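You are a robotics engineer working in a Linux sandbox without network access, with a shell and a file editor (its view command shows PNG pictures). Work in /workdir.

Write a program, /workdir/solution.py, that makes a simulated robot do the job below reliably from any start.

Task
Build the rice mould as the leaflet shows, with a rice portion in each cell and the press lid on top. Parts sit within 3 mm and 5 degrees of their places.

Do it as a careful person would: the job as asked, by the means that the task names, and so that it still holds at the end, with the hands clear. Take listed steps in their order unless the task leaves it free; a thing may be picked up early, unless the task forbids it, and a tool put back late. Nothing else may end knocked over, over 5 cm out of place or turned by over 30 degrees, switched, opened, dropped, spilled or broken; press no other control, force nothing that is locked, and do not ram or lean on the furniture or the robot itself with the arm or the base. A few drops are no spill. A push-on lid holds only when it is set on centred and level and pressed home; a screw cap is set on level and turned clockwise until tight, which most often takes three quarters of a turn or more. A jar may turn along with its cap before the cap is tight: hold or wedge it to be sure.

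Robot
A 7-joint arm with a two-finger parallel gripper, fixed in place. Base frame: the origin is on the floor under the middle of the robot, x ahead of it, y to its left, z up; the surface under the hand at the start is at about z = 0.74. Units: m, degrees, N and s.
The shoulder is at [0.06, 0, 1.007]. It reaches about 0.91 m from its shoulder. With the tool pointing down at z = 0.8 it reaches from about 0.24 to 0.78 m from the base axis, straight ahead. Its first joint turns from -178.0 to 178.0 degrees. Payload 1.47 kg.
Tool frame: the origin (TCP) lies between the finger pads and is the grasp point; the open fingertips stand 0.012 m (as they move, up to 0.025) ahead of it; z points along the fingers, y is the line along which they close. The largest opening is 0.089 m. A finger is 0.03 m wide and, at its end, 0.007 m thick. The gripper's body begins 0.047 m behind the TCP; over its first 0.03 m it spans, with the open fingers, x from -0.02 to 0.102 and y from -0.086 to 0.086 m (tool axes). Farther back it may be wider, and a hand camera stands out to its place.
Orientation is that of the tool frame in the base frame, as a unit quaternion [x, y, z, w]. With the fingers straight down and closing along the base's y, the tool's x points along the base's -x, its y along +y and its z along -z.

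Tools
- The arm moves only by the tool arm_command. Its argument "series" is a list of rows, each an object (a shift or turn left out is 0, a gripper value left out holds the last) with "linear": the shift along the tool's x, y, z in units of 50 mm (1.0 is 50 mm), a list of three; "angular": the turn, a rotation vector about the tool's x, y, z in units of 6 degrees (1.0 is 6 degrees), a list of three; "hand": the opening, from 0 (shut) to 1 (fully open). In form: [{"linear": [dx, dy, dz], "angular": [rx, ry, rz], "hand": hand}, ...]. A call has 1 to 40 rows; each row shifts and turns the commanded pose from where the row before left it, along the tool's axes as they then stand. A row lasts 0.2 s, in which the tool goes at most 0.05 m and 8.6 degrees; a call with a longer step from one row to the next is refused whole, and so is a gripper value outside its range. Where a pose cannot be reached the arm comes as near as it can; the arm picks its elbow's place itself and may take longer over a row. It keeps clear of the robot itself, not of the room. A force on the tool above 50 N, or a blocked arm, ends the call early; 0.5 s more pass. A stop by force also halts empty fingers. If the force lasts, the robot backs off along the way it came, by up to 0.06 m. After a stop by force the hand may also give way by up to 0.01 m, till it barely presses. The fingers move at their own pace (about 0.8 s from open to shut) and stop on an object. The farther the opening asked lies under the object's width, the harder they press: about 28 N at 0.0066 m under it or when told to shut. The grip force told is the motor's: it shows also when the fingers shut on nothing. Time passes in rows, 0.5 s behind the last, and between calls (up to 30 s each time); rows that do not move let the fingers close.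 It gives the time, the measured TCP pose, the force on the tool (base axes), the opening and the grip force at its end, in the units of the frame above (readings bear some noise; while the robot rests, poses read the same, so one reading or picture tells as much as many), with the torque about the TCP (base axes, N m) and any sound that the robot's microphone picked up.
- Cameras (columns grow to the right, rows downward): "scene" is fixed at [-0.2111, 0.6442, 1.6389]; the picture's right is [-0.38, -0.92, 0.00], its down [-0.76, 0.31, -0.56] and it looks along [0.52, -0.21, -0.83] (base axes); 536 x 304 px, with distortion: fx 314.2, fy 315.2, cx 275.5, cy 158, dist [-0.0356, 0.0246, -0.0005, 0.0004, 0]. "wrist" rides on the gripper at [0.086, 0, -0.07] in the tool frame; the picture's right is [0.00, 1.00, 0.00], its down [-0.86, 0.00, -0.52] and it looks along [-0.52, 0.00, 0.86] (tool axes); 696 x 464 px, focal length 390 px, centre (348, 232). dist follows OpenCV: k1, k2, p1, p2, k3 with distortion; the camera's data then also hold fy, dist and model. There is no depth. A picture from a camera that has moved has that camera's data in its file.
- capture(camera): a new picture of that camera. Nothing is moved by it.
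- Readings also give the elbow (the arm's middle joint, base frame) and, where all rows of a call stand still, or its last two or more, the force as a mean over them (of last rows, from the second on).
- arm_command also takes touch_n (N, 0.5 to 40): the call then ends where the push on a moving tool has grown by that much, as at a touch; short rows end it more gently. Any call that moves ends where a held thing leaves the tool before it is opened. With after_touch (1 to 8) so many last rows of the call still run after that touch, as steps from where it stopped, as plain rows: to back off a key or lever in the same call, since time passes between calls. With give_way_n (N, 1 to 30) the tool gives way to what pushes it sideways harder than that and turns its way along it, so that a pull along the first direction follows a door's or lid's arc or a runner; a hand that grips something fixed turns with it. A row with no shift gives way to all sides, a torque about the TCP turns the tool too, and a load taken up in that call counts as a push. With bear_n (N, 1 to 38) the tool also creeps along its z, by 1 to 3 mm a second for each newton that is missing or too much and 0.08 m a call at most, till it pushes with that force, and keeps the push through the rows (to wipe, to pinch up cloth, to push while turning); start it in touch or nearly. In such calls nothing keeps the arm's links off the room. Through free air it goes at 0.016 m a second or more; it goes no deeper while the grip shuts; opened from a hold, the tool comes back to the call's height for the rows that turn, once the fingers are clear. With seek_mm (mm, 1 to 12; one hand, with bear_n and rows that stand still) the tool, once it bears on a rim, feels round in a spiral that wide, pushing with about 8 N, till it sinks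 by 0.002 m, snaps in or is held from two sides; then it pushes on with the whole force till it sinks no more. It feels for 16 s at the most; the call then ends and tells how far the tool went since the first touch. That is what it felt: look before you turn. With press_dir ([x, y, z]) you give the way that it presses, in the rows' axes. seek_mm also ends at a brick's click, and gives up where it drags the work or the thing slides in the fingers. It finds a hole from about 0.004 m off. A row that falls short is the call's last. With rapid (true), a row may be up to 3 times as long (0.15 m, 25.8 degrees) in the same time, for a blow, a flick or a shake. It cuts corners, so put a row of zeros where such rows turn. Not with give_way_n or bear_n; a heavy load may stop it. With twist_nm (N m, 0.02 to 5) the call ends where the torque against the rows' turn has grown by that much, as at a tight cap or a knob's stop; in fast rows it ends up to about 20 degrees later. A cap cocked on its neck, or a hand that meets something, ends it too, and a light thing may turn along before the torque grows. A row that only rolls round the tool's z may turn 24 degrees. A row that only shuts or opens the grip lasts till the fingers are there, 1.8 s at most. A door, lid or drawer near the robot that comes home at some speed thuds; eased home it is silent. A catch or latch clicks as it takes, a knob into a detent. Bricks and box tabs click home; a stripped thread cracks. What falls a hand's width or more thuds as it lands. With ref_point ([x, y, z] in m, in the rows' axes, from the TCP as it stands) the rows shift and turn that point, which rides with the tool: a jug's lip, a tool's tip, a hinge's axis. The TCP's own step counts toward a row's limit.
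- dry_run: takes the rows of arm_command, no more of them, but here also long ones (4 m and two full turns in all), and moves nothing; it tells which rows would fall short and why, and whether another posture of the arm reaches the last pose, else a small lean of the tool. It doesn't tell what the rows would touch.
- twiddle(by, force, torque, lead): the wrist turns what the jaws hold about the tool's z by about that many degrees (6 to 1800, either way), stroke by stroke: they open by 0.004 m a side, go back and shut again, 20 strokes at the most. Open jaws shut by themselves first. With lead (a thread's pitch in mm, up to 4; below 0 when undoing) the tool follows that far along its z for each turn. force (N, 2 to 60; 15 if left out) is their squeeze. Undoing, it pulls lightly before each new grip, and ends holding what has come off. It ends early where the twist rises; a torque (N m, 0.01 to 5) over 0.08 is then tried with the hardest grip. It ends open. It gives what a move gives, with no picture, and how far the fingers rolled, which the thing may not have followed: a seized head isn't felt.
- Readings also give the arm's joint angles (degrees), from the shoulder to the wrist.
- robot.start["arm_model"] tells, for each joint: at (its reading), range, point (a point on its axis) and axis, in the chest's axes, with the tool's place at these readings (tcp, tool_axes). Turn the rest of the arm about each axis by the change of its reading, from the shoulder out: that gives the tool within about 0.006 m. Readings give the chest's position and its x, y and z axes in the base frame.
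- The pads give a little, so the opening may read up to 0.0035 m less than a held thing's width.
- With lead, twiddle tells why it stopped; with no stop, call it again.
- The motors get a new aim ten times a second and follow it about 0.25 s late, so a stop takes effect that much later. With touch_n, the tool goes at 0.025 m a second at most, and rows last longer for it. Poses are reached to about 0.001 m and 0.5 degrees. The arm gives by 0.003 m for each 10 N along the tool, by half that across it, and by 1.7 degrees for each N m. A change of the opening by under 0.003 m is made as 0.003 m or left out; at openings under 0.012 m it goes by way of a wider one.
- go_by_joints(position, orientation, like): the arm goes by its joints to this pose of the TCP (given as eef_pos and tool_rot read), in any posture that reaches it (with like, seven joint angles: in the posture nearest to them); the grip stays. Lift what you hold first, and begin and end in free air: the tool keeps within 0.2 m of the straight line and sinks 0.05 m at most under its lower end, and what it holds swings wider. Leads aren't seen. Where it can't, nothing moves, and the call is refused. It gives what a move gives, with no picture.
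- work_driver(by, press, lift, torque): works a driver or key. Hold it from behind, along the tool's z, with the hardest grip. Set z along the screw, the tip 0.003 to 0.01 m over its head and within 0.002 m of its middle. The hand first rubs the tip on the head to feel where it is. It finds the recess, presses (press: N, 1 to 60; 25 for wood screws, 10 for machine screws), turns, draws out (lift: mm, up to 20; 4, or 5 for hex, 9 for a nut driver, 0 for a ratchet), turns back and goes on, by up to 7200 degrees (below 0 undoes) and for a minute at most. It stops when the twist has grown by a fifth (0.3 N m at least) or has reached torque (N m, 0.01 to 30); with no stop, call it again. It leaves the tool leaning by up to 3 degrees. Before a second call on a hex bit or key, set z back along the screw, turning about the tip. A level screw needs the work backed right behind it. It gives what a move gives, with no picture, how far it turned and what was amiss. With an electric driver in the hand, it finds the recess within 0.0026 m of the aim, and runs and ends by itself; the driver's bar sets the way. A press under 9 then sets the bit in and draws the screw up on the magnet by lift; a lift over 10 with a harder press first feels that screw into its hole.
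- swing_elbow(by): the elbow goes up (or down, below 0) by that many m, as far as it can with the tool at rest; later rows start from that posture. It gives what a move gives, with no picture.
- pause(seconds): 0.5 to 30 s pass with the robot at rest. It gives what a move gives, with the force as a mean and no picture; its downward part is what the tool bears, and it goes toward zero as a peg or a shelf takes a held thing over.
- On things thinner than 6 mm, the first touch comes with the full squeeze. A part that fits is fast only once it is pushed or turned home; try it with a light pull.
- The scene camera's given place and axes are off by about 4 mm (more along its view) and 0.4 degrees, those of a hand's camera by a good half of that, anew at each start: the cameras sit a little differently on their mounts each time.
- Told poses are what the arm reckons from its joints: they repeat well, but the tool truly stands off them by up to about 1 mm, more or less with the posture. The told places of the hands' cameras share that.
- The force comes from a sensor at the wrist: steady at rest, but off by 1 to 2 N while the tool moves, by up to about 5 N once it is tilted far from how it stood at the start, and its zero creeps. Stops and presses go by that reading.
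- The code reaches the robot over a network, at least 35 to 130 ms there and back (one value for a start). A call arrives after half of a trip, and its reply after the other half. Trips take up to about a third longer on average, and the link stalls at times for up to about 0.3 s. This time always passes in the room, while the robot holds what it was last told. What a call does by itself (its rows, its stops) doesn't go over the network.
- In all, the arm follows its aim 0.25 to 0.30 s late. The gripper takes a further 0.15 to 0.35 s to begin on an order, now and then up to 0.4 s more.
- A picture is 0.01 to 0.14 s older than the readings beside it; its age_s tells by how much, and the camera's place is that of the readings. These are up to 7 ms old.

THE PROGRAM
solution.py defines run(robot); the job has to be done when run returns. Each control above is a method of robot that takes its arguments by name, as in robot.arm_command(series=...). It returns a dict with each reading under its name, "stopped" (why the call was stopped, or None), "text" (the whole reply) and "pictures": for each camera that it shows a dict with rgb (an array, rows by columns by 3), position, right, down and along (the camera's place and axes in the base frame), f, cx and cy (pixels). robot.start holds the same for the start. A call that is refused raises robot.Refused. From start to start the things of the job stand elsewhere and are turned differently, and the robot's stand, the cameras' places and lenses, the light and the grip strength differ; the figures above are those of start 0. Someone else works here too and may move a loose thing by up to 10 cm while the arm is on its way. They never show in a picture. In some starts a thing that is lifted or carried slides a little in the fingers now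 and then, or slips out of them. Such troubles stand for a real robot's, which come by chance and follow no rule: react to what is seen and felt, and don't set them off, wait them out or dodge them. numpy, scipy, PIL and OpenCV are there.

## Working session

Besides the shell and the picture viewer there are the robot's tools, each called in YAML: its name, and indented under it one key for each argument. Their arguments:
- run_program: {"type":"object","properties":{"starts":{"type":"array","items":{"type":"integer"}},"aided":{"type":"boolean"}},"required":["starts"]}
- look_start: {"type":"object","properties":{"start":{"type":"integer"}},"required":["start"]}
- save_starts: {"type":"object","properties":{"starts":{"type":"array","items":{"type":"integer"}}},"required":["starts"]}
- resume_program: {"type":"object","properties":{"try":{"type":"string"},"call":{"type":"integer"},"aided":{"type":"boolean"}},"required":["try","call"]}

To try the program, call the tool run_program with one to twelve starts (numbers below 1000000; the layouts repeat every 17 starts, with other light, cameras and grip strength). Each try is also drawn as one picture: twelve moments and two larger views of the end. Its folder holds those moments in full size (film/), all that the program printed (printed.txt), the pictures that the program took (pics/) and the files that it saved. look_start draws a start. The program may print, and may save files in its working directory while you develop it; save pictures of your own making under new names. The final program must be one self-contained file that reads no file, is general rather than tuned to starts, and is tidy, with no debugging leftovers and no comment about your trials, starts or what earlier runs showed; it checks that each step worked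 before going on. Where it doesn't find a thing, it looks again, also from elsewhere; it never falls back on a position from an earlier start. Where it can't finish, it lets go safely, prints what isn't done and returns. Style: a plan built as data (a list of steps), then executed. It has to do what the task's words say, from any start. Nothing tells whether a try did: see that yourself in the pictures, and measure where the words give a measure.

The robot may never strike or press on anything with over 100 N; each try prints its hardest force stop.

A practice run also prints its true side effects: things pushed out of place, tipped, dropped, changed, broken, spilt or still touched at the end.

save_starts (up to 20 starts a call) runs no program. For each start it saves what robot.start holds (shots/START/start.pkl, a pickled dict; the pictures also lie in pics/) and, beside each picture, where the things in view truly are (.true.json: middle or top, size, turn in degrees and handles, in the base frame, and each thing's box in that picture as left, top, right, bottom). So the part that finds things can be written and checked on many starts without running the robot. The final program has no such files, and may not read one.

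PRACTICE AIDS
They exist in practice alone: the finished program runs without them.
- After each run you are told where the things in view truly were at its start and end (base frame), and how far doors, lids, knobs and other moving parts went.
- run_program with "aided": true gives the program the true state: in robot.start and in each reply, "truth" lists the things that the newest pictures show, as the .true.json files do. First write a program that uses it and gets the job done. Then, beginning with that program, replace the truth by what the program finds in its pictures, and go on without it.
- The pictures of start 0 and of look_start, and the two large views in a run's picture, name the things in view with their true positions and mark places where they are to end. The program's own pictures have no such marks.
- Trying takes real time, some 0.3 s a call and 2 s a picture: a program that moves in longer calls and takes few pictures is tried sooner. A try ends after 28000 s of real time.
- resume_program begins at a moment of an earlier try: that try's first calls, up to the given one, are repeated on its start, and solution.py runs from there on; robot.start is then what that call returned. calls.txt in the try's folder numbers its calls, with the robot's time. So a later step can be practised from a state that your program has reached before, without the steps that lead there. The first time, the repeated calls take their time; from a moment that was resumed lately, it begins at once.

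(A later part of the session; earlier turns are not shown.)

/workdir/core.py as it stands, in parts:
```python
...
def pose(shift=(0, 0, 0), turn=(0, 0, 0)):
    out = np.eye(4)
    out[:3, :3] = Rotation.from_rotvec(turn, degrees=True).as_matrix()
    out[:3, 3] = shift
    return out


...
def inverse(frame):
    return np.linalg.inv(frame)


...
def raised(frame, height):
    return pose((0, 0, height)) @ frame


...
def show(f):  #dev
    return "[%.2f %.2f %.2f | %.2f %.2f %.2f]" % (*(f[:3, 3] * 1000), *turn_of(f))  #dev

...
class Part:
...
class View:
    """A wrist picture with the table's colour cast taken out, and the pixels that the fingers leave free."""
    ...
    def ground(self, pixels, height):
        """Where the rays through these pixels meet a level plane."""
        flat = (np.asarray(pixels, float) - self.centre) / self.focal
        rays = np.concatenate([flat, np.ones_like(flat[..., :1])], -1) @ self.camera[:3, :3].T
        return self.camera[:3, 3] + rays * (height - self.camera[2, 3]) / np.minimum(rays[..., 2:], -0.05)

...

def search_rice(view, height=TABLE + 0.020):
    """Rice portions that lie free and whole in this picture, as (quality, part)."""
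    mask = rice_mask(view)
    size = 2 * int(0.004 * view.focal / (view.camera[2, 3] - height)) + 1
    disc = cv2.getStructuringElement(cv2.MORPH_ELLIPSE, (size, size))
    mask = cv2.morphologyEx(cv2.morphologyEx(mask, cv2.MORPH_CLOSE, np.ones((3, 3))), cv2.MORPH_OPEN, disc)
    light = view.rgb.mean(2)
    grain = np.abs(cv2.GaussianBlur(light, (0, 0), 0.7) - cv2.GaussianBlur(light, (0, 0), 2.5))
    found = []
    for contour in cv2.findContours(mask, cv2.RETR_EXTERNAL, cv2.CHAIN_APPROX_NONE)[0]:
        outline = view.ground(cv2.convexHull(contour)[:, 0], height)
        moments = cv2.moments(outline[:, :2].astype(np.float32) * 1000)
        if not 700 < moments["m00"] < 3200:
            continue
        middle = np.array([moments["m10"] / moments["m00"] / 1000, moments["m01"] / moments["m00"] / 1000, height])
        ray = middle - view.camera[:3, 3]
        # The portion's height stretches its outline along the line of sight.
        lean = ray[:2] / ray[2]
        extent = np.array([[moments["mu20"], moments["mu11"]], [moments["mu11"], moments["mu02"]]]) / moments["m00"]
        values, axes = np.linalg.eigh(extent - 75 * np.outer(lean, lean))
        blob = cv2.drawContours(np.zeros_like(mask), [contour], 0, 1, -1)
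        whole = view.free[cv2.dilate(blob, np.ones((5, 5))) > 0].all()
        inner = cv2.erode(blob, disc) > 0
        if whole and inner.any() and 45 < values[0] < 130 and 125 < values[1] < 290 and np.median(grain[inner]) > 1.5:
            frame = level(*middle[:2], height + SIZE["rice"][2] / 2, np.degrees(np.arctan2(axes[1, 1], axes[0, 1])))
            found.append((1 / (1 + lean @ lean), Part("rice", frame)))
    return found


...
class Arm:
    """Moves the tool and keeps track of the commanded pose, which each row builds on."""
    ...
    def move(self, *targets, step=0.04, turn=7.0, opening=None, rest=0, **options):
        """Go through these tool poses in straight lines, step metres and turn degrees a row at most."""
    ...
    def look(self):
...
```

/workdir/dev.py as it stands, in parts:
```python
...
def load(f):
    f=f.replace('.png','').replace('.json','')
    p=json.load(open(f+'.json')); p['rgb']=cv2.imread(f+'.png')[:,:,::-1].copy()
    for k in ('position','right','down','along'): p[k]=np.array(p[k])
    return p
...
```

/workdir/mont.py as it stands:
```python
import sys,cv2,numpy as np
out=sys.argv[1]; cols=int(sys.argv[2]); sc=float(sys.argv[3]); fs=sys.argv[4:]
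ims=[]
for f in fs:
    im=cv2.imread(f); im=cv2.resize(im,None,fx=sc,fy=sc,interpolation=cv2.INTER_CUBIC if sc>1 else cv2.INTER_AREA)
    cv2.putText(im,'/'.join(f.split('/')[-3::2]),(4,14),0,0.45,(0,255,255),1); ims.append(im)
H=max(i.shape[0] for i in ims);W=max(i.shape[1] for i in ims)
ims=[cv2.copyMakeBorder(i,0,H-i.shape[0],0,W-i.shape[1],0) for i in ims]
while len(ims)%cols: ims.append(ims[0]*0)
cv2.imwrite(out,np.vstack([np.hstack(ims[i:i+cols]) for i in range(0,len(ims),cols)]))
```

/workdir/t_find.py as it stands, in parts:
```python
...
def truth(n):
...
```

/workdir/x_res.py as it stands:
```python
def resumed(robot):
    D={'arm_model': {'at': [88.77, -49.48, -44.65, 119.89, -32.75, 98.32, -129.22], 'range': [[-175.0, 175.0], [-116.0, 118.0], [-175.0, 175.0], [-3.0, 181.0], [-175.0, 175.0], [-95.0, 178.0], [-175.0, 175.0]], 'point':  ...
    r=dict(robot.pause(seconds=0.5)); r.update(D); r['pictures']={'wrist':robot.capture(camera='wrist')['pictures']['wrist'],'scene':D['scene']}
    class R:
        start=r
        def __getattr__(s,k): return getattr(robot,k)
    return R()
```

```bash
cd /workdir && ls runs/012_start3/pics/*wrist.png | tail -5; grep -n "inhand\|held" runs/012_start3/printed.txt | tail -6 | cut -c1-150; f=$(ls runs/012_start3/pics/*wrist.png | tail -5); python3 mont.py v/a.png 2 1 $(echo $f | cut -d' ' -f1-2) $(ls runs/012_start10/pics/*wrist.png | tail -3 | head -2); head -8 runs/012_start6/printed.txt | cut -c1-200; cat t_plan.py; cat t_find.py | head -40
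```

```text
runs/012_start3/pics/335_wrist.png
runs/012_start3/pics/343_wrist.png
runs/012_start3/pics/360_wrist.png
runs/012_start3/pics/376_wrist.png
runs/012_start3/pics/390_wrist.png
130: 429.7   inhand 0.0221 25.6 T(1.3 -0.2 -0.1 yaw 0 tilt 0)
131: 429.7   held 0.95 [0.03 2.51 5.47 | -0.00 0.34 -0.08]
137: 458.9   inhand 0.0221 26.3 T(1.6 -3.0 -5.8 yaw 0 tilt 0)
138: 458.9   held 0.94 [0.00 0.84 2.43 | -0.00 0.06 0.05]
144: 487.6   inhand 0.0221 25.9 T(1.2 -4.1 -7.4 yaw 0 tilt 0)
145: 487.6   held 0.94 [0.00 0.94 2.45 | 0.00 0.16 0.01]
   0.0 == find the base
   4.9 survey {'base': [1.0]}
  22.1 cal [0.49 0.60 -2.03 | 0.49 -0.23 0.05] [533.97 27.11 766.00 | 0.00 0.00 157.90]
  22.1 == find the parts
  46.7 survey {'wall': [1.0, 0.83], 'rack': [0.98], 'rice': [1.0, 0.84, 0.78, 0.74, 0.7, 0.68], 'lid': [1.0]}
  46.7 == wall 1
  46.7 grasp wall r 0.772 0 12 10
  54.9   confirm 1.00 1 [-1.16 -0.29 0.00 | 0.00 0.00 -0.03] T(-1.0 -0.6 0.0 yaw -0 tilt 0)
import pickle,time,sys
from core import *
import core
from t_find import truth
class R: pass
for n in range(17):
    r=R(); r.start=pickle.load(open(f'shots/{n}/start.pkl','rb')); b=Bench(r); out=[]
    core.note=lambda *a: out.append(a[1:]) if any(a[3:]) else None
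    for k,c,yaw in truth(n):
        z={'divider':0.792,'rice':0.777}.get(k,TABLE+SIZE[k][2]); p=Part(k,level(c[0],c[1],z,yaw))
        if k=='base': b.base=p
        else: b.loose.append(p)
    t0=time.time()
    for kind in ('wall','divider','rice','lid'):
        for i,p in enumerate(sorted([p for p in b.loose if p.kind==kind],key=lambda p:b.joints.radius(p.frame[:3,3]))):
            try: choose_grasp(b,p,[(i,b.base.frame@place_of(kind,i)@level(0,0,0,t)) for t in ((0,) if kind=='wall' else (0,180))])
            except Trouble as e: out.append(str(e))
            b.loose.remove(p); b.built[kind,i]=place_of(kind,i)
    print(n,'%.1fs'%(time.time()-t0),' '.join(' '.join(map(str,o))+';' for o in out))
import sys,glob,json,time,numpy as np,cv2
import core as C, dev
NAMES={'mould base':'base','slotted wall':'wall','press lid':'lid','rice portion':'rice','divider':'divider'}
def truth(n):
    out=[]
    T=json.load(open(f'shots/{n%17}/pics/000_scene.true.json'))['things']
    for t in T:
        k=NAMES.get(t['name'])
        if k: out.append((k,np.array(t['centre']),t['yaw']+(90 if k in('rice','divider') else 0)))
    d=[t for t in out if t[0]=='divider']
    out.append(('rack',np.mean([t[1] for t in d],0),d[0][2]-90))
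    return out
if __name__=='__main__':
  ims=[]
  for f in sys.argv[1:]:
    n=int(f.split('start')[1].split('/')[0]); tr=truth(n)
    v=C.View(dev.load(f),np.eye(4),0.0888); s=f[5:]+' '; parts=[]
    t0=time.time()
    for kind in ('base','rack','lid','wall','rice'):
        found=C.search_rice(v) if kind=='rice' else C.search(v,kind)
        for q,p in found:
            parts.append(p)
            c=[t for t in tr if t[0]==kind]; t=min(c,key=lambda t:np.linalg.norm(t[1][:2]-p.frame[:2,3]))
            e=np.linalg.norm(t[1][:2]-p.frame[:2,3])*1000; a=C.wrap(C.yaw_of(p.frame)-t[2],360 if kind=='wall' else 180)
            s+=f'{kind}{"!!!" if e>8 or abs(a)>(10 if kind=="rice" else 3) else ""}({q:.2f},{e:.0f},{a:.0f}) '
        for t in tr:
            if t[0]==kind and not any(np.linalg.norm(t[1][:2]-p.frame[:2,3])<0.02 for q,p in found):
                p=C.Part(kind,C.level(*t[1][:2],C.TABLE+C.SIZE[kind][2],t[2]))
                sh=v.shows(C.box_corners(*p.boxes()[0])).mean()
                if sh>0.7: s+=f'MISS-{kind}({sh:.1f}) '
    print(s,f'{time.time()-t0:.1f}s'); ims.append(dev.draw(v,parts,sc=0.6))
  cv2.imwrite('v/a.png',dev.tile(ims,4))
```

View /workdir/v/a.png

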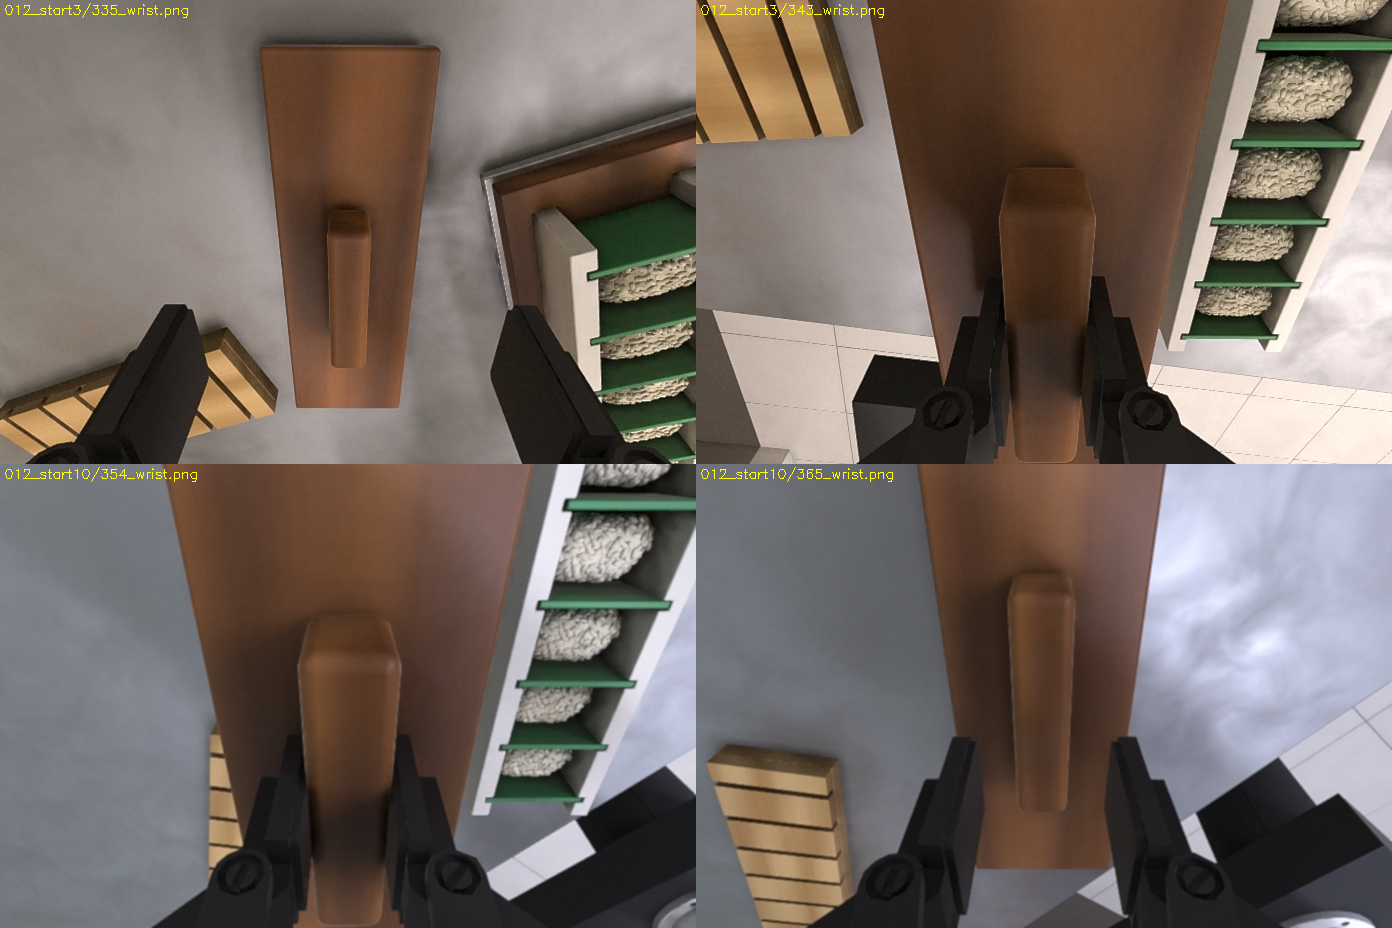

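```bash
cd /workdir && tail -16 runs/012_start10/calls.txt; cat x_res.py
```

```text
313 436.7 s pause
314 436.8 s capture
315 438.5 s arm_command
316 439.8 s arm_command
317 441.3 s arm_command
318 446.6 s arm_command
319 447.4 s arm_command
320 448.6 s arm_command
321 449.8 s arm_command
322 450.8 s arm_command
323 451.9 s pause
324 452.1 s capture
325 452.9 s arm_command
326 454.5 s go_by_joints
327 455.6 s pause
328 455.7 s capture

def resumed(robot):
    D={'arm_model': {'at': [88.77, -49.48, -44.65, 119.89, -32.75, 98.32, -129.22], 'range': [[-175.0, 175.0], [-116.0, 118.0], [-175.0, 175.0], [-3.0, 181.0], [-175.0, 175.0], [-95.0, 178.0], [-175.0, 175.0]], 'point': [[0.06, 0.0, 0.0], [0.06, 0.0, 0.0], [0.0552, -0.2227, 0.1904], [0.0926, -0.1992, 0.2188], [0.3334, 0.0294, 0.333], [0.3334, 0.0294, 0.333], [0.3816, 0.0882, 0.236]], 'axis': [[0.0, 0.0, 1.0], [-0.9998, 0.0215, 0.0], [-0.0164, -0.76, 0.6498], [-0.7014, 0.4719, 0.5343], [0.626, 0.7663, 0.145], [-0.7743, 0.6328, -0.0012], [0.0011, -0.0005, -1.0]], 'slides': [False, False, False, False, False, False, False], 'tcp': [0.3818, 0.0882, 0.0862], 'tool_axes': [[-1.0, 0.0006, -0.0011], [0.0006, 1.0, -0.0005], [0.0011, -0.0005, -1.0]]}, 'chest position': [0.0001, -0.0001, 1.007], 'scene': {'position': [0.1182, 0.7287, 1.5335], 'along': [0.3243, -0.6075, -0.7251]}}
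    r=dict(robot.pause(seconds=0.5)); r.update(D); r['pictures']={'wrist':robot.capture(camera='wrist')['pictures']['wrist'],'scene':D['scene']}
    class R:
        start=r
        def __getattr__(s,k): return getattr(robot,k)
    return R()
```

```bash
cd /workdir && cat core.py x_res.py > solution.py && cat >> solution.py <<'E'

def run(robot):
    robot=resumed(robot); arm=Arm(robot)
    arm.move(raised(arm.goal,0.001),rest=2); t=arm.goal
    def tr():
        T=robot.capture(camera='wrist')['truth']; T=T['things'] if isinstance(T,dict) else T
        return [(x['name'],np.round(x['centre'],4).tolist(),x['yaw']) for x in T if 'lid' in x['name'] or 'base' in x['name'] or 'wall' in x['name']]
    print(tr())
    for d in ((1,0),(-1,0),(0,1),(0,-1)):
        s=arm.move(t@pose((0.012*d[0],0.012*d[1],0)),step=0.001,touch_n=3)
        print(d,s and s[:30],show(inverse(t)@arm.tool),np.round(np.array(arm.reading['wrist_force'])@t[:3,:3],1))
        arm.move(t,step=0.002,rest=2)
    print(tr())
    arm.move(raised(t,0.05)); arm.look()
E
```

```text
(no output)
```

resume_program:
  try: "012_start10"
  call: 320
  aided: true

```text
start 10: the program ran to its end; ended at 469 s after 16 calls; force stops 0; side effects: md press is still touched; picture: runs/013_start10/film.png
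truly, at the start (base frame, m): mould base middle [0.526, -0.09, 0.753], turned -50.0 degrees; slotted wall middle [0.766, 0.162, 0.765], turned -93.0 degrees; slotted wall middle [0.718, 0.193, 0.765], turned 88.0 degrees; divider middle [0.512, 0.285, 0.772], turned -61.0 degrees; divider middle [0.53, 0.253, 0.772], turned -61.0 degrees; divider middle [0.548, 0.222, 0.772], turned -61.0 degrees; divider middle [0.565, 0.19, 0.772], turned -61.0 degrees; divider middle [0.583, 0.159, 0.772], turned -61.0 degrees; divider middle [0.601, 0.128, 0.772], turned -61.0 degrees; rice portion middle [0.555, -0.38, 0.76], turned -74.0 degrees; rice portion middle [0.575, -0.448, 0.76], turned -74.0 degrees; rice portion middle [0.594, -0.515, 0.76], turned -74.0 degrees; rice portion middle [0.644, -0.391, 0.76], turned -74.0 degrees; rice portion middle [0.663, -0.458, 0.76], turned -74.0 degrees; press lid middle [0.815, -0.126, 0.764], turned -101.0 degrees; divider rack middle [0.556, 0.206, 0.751], turned -61.0 degrees
truly, at the end (base frame, m): mould base middle [0.526, -0.09, 0.753], turned -50.0 degrees; slotted wall middle [0.5, -0.113, 0.781], turned 130.0 degrees; slotted wall middle [0.553, -0.069, 0.781], turned -50.0 degrees; divider middle [0.452, -0.002, 0.786], turned -50.0 degrees; divider middle [0.601, -0.179, 0.786], turned -50.0 degrees; divider middle [0.542, -0.109, 0.786], turned -50.0 degrees; divider middle [0.512, -0.073, 0.786], turned -50.0 degrees; divider middle [0.571, -0.144, 0.786], turned -50.0 degrees; divider middle [0.483, -0.038, 0.786], turned -50.0 degrees; rice portion middle [0.585, -0.162, 0.782], turned -50.0 degrees; rice portion middle [0.557, -0.126, 0.782], turned -50.0 degrees; rice portion middle [0.499, -0.056,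 0.782], turned -50.0 degrees; rice portion middle [0.526, -0.091, 0.782], turned -51.0 degrees; rice portion middle [0.467, -0.022, 0.782], turned -50.0 degrees; press lid middle [0.527, -0.093, 0.875], turned 130.0 degrees; divider rack middle [0.557, 0.205, 0.751], turned -60.0 degrees
[('mould base', [0.526, -0.09, 0.753], -50.0), ('slotted wall', [0.499, -0.114, 0.781], 130.0), ('slotted wall', [0.553, -0.068, 0.781], -50.0), ('press lid', [0.527, -0.093, 0.824], 130.0)]
(1, 0) stopped in row 2: the force on [-0.19 1.01 0.90 | 0.06 -0.15 0.10] [-0.1  0.   2.4]
(-1, 0) stopped in row 9: the force on [-5.75 -0.01 -0.67 | 0.00 0.00 0.10] [ 1.  -0.2  2.1]
(0, 1) stopped in row 10: the force o [-0.58 7.50 -0.98 | 0.61 0.22 0.10] [ 0.2 -1.2  2.3]
(0, -1) stopped in row 11: the force o [-0.39 -8.06 -0.12 | 0.35 0.22 0.10] [-0.2  0.9  2.3]
[('mould base', [0.526, -0.09, 0.753], -50.0), ('slotted wall', [0.5, -0.113, 0.781], 130.0), ('slotted wall', [0.553, -0.069, 0.781], -50.0), ('press lid', [0.527, -0.092, 0.825], 130.0)]
```

```bash
cd /workdir && ls runs/012_start6/pics/*wrist.png | head -12 | tr '\n' ' '; python3 t_find.py $(ls runs/012_start6/pics/*wrist.png | sed -n 6,8p); python3 t_plan.py; python3 -c "
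from t_find import *
for t in truth(6): print(t[0],t[1],t[2], round(np.hypot(t[1][0]-0.06,t[1][1]),3))"
```

```text
runs/012_start6/pics/000_wrist.png runs/012_start6/pics/003_wrist.png runs/012_start6/pics/008_wrist.png runs/012_start6/pics/012_wrist.png runs/012_start6/pics/016_wrist.png runs/012_start6/pics/019_wrist.png runs/012_start6/pics/023_wrist.png runs/012_start6/pics/027_wrist.png runs/012_start6/pics/032_wrist.png runs/012_start6/pics/038_wrist.png runs/012_start6/pics/049_wrist.png runs/012_start6/pics/053_wrist.png 012_start6/pics/019_wrist.png base(1.00,4,-0) rack(0.99,5,0) lid(1.00,4,-0) wall(1.00,5,0) rice(0.70,3,5) rice(0.77,2,6) rice(0.84,3,5) rice(0.68,2,6) rice(0.74,2,5)  7.3s
012_start6/pics/023_wrist.png base(0.90,3,0) rack(1.00,4,1) lid(0.99,3,-0) wall(0.74,4,0) rice!!!(1.00,514,-4)  8.9s
012_start6/pics/027_wrist.png base(0.84,5,-0) lid(0.99,5,-0) rice(0.93,2,2) rice(0.96,2,4) rice(0.95,1,3) rice(0.88,1,5) rice(0.89,1,4)  9.3s
0 0.3s wall r 0.762 0 12 5; rice r 0.724 0 6 0; rice r 0.734 0 0 5;
1 0.3s 
2 0.3s wall r 0.783 0 6 15;
3 0.3s wall r 0.738 0 12 0;
4 0.3s wall r 0.722 0 6 0;
5 0.3s 
6 0.3s wall r 0.772 0 12 10; wall r 0.869 0.07 18 20; lid r 0.729 0 0 5;
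7 0.3s lid r 0.746 0 6 5;
8 0.3s 
9 0.3s wall r 0.806 0 30 5; wall r 0.863 0 0 50; lid r 0.803 0 0 25;
10 0.3s wall r 0.724 0 6 0; rice r 0.742 0 12 0; rice r 0.757 0 18 0; lid r 0.766 0 0 15;
11 0.3s rice r 0.747 0 12 0;
12 0.3s 
13 0.3s wall r 0.785 0 0 20;
14 0.3s 
15 0.3s wall r 0.798 0 6 20; lid r 0.719 0 6 0;
16 0.3s lid r 0.724 0 6 0;
base [0.534 0.026 0.753] -22.0 0.475
wall [0.853 0.356 0.765] -112.0 0.869
wall [0.735 0.375 0.765] 89.0 0.772
divider [0.602 0.425 0.772] -37.0 0.689
divider [0.58  0.396 0.772] -37.0 0.654
divider [0.559 0.367 0.772] -37.0 0.619
divider [0.538 0.338 0.772] -37.0 0.585
divider [0.516 0.309 0.772] -37.0 0.551
divider [0.495 0.28  0.772] -37.0 0.517
rice [ 0.667 -0.174  0.76 ] -20.0 0.631
rice [ 0.642 -0.24   0.76 ] -20.0 0.63
rice [ 0.618 -0.305  0.76 ] -20.0 0.636
rice [ 0.731 -0.235  0.76 ] -20.0 0.711
rice [ 0.707 -0.301  0.76 ] -20.0 0.714
lid [0.785 0.081 0.764] -82.0 0.73
rack [0.54833333 0.3525     0.772     ] -127.0 0.602
```

View /workdir/v/a.png

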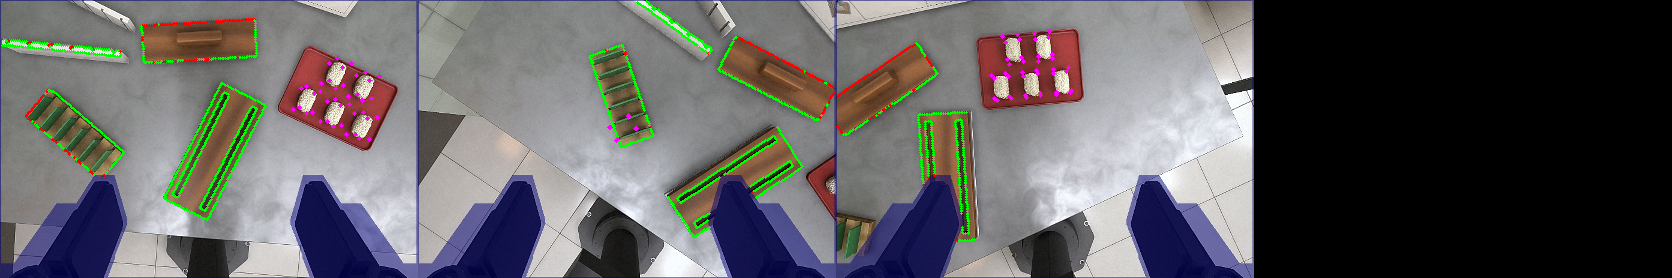

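```bash
cd /workdir && cat > t_rice.py <<'E'
import glob,re,sys
import core as C, dev, numpy as np, cv2
from t_find import truth
src=open('core.py').read()
i=src.index('def search_rice'); j=src.index('# ----',i)
code=src[i:j].replace('found.append((1 / (1 + lean @ lean), Part("rice", frame)))','''rgb=np.log(np.median(view.rgb[inner],0)+4); ring=(cv2.dilate(blob,np.ones((9,9)))>0)&(blob==0); s=np.log(view.rgb[ring]+4); red=((s[:,0]-s[:,1])>0.5).mean()
            found.append((frame,np.median(grain[inner])/np.median(light[inner])*100,rgb[0]-rgb[1],rgb[1]-rgb[2],np.median(light[inner])/view.grey,red,moments["m00"]/cv2.contourArea(view.ground(contour[:,0],height)[:,:2].astype(np.float32)*1000)))''')
exec(code,C.__dict__)
T,F=[],[]
for f in sorted(glob.glob('runs/0*/pics/*_wrist.png')):
    if int(f.split('/')[-1][:3])>60: continue
    n=int(f.split('start')[1].split('/')[0]); tr=[t for t in truth(n) if t[0]=='rice']
    v=C.View(dev.load(f),np.eye(4),0.0888)
    for fr,*x in C.search_rice(v):
        e=min(np.linalg.norm(t[1][:2]-fr[:2,3]) for t in tr)
        if e<0.015: T.append(x)
        else: print(f,np.round(x,2))
print(len(T)); print(np.percentile(T,[0,2,50,98,100],axis=0).round(2))
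E
python3 t_rice.py
```

```text
runs/007_start10/pics/010_wrist.png [2.16 0.28 0.19 0.76 0.   1.7 ]
runs/007_start6/pics/000_wrist.png [4.68 0.06 0.12 1.4  0.59 1.04]
runs/012_start6/pics/000_wrist.png [4.68 0.06 0.12 1.4  0.59 1.04]
runs/012_start6/pics/023_wrist.png [1.79 0.17 0.29 0.68 0.   1.11]
321
[[1.62 0.02 0.06 0.98 0.18 1.01]
 [1.71 0.03 0.08 1.04 0.38 1.02]
 [3.67 0.04 0.11 1.46 0.87 1.03]
 [5.88 0.06 0.14 1.82 0.96 1.06]
 [6.57 0.07 0.17 1.84 0.98 1.28]]
```

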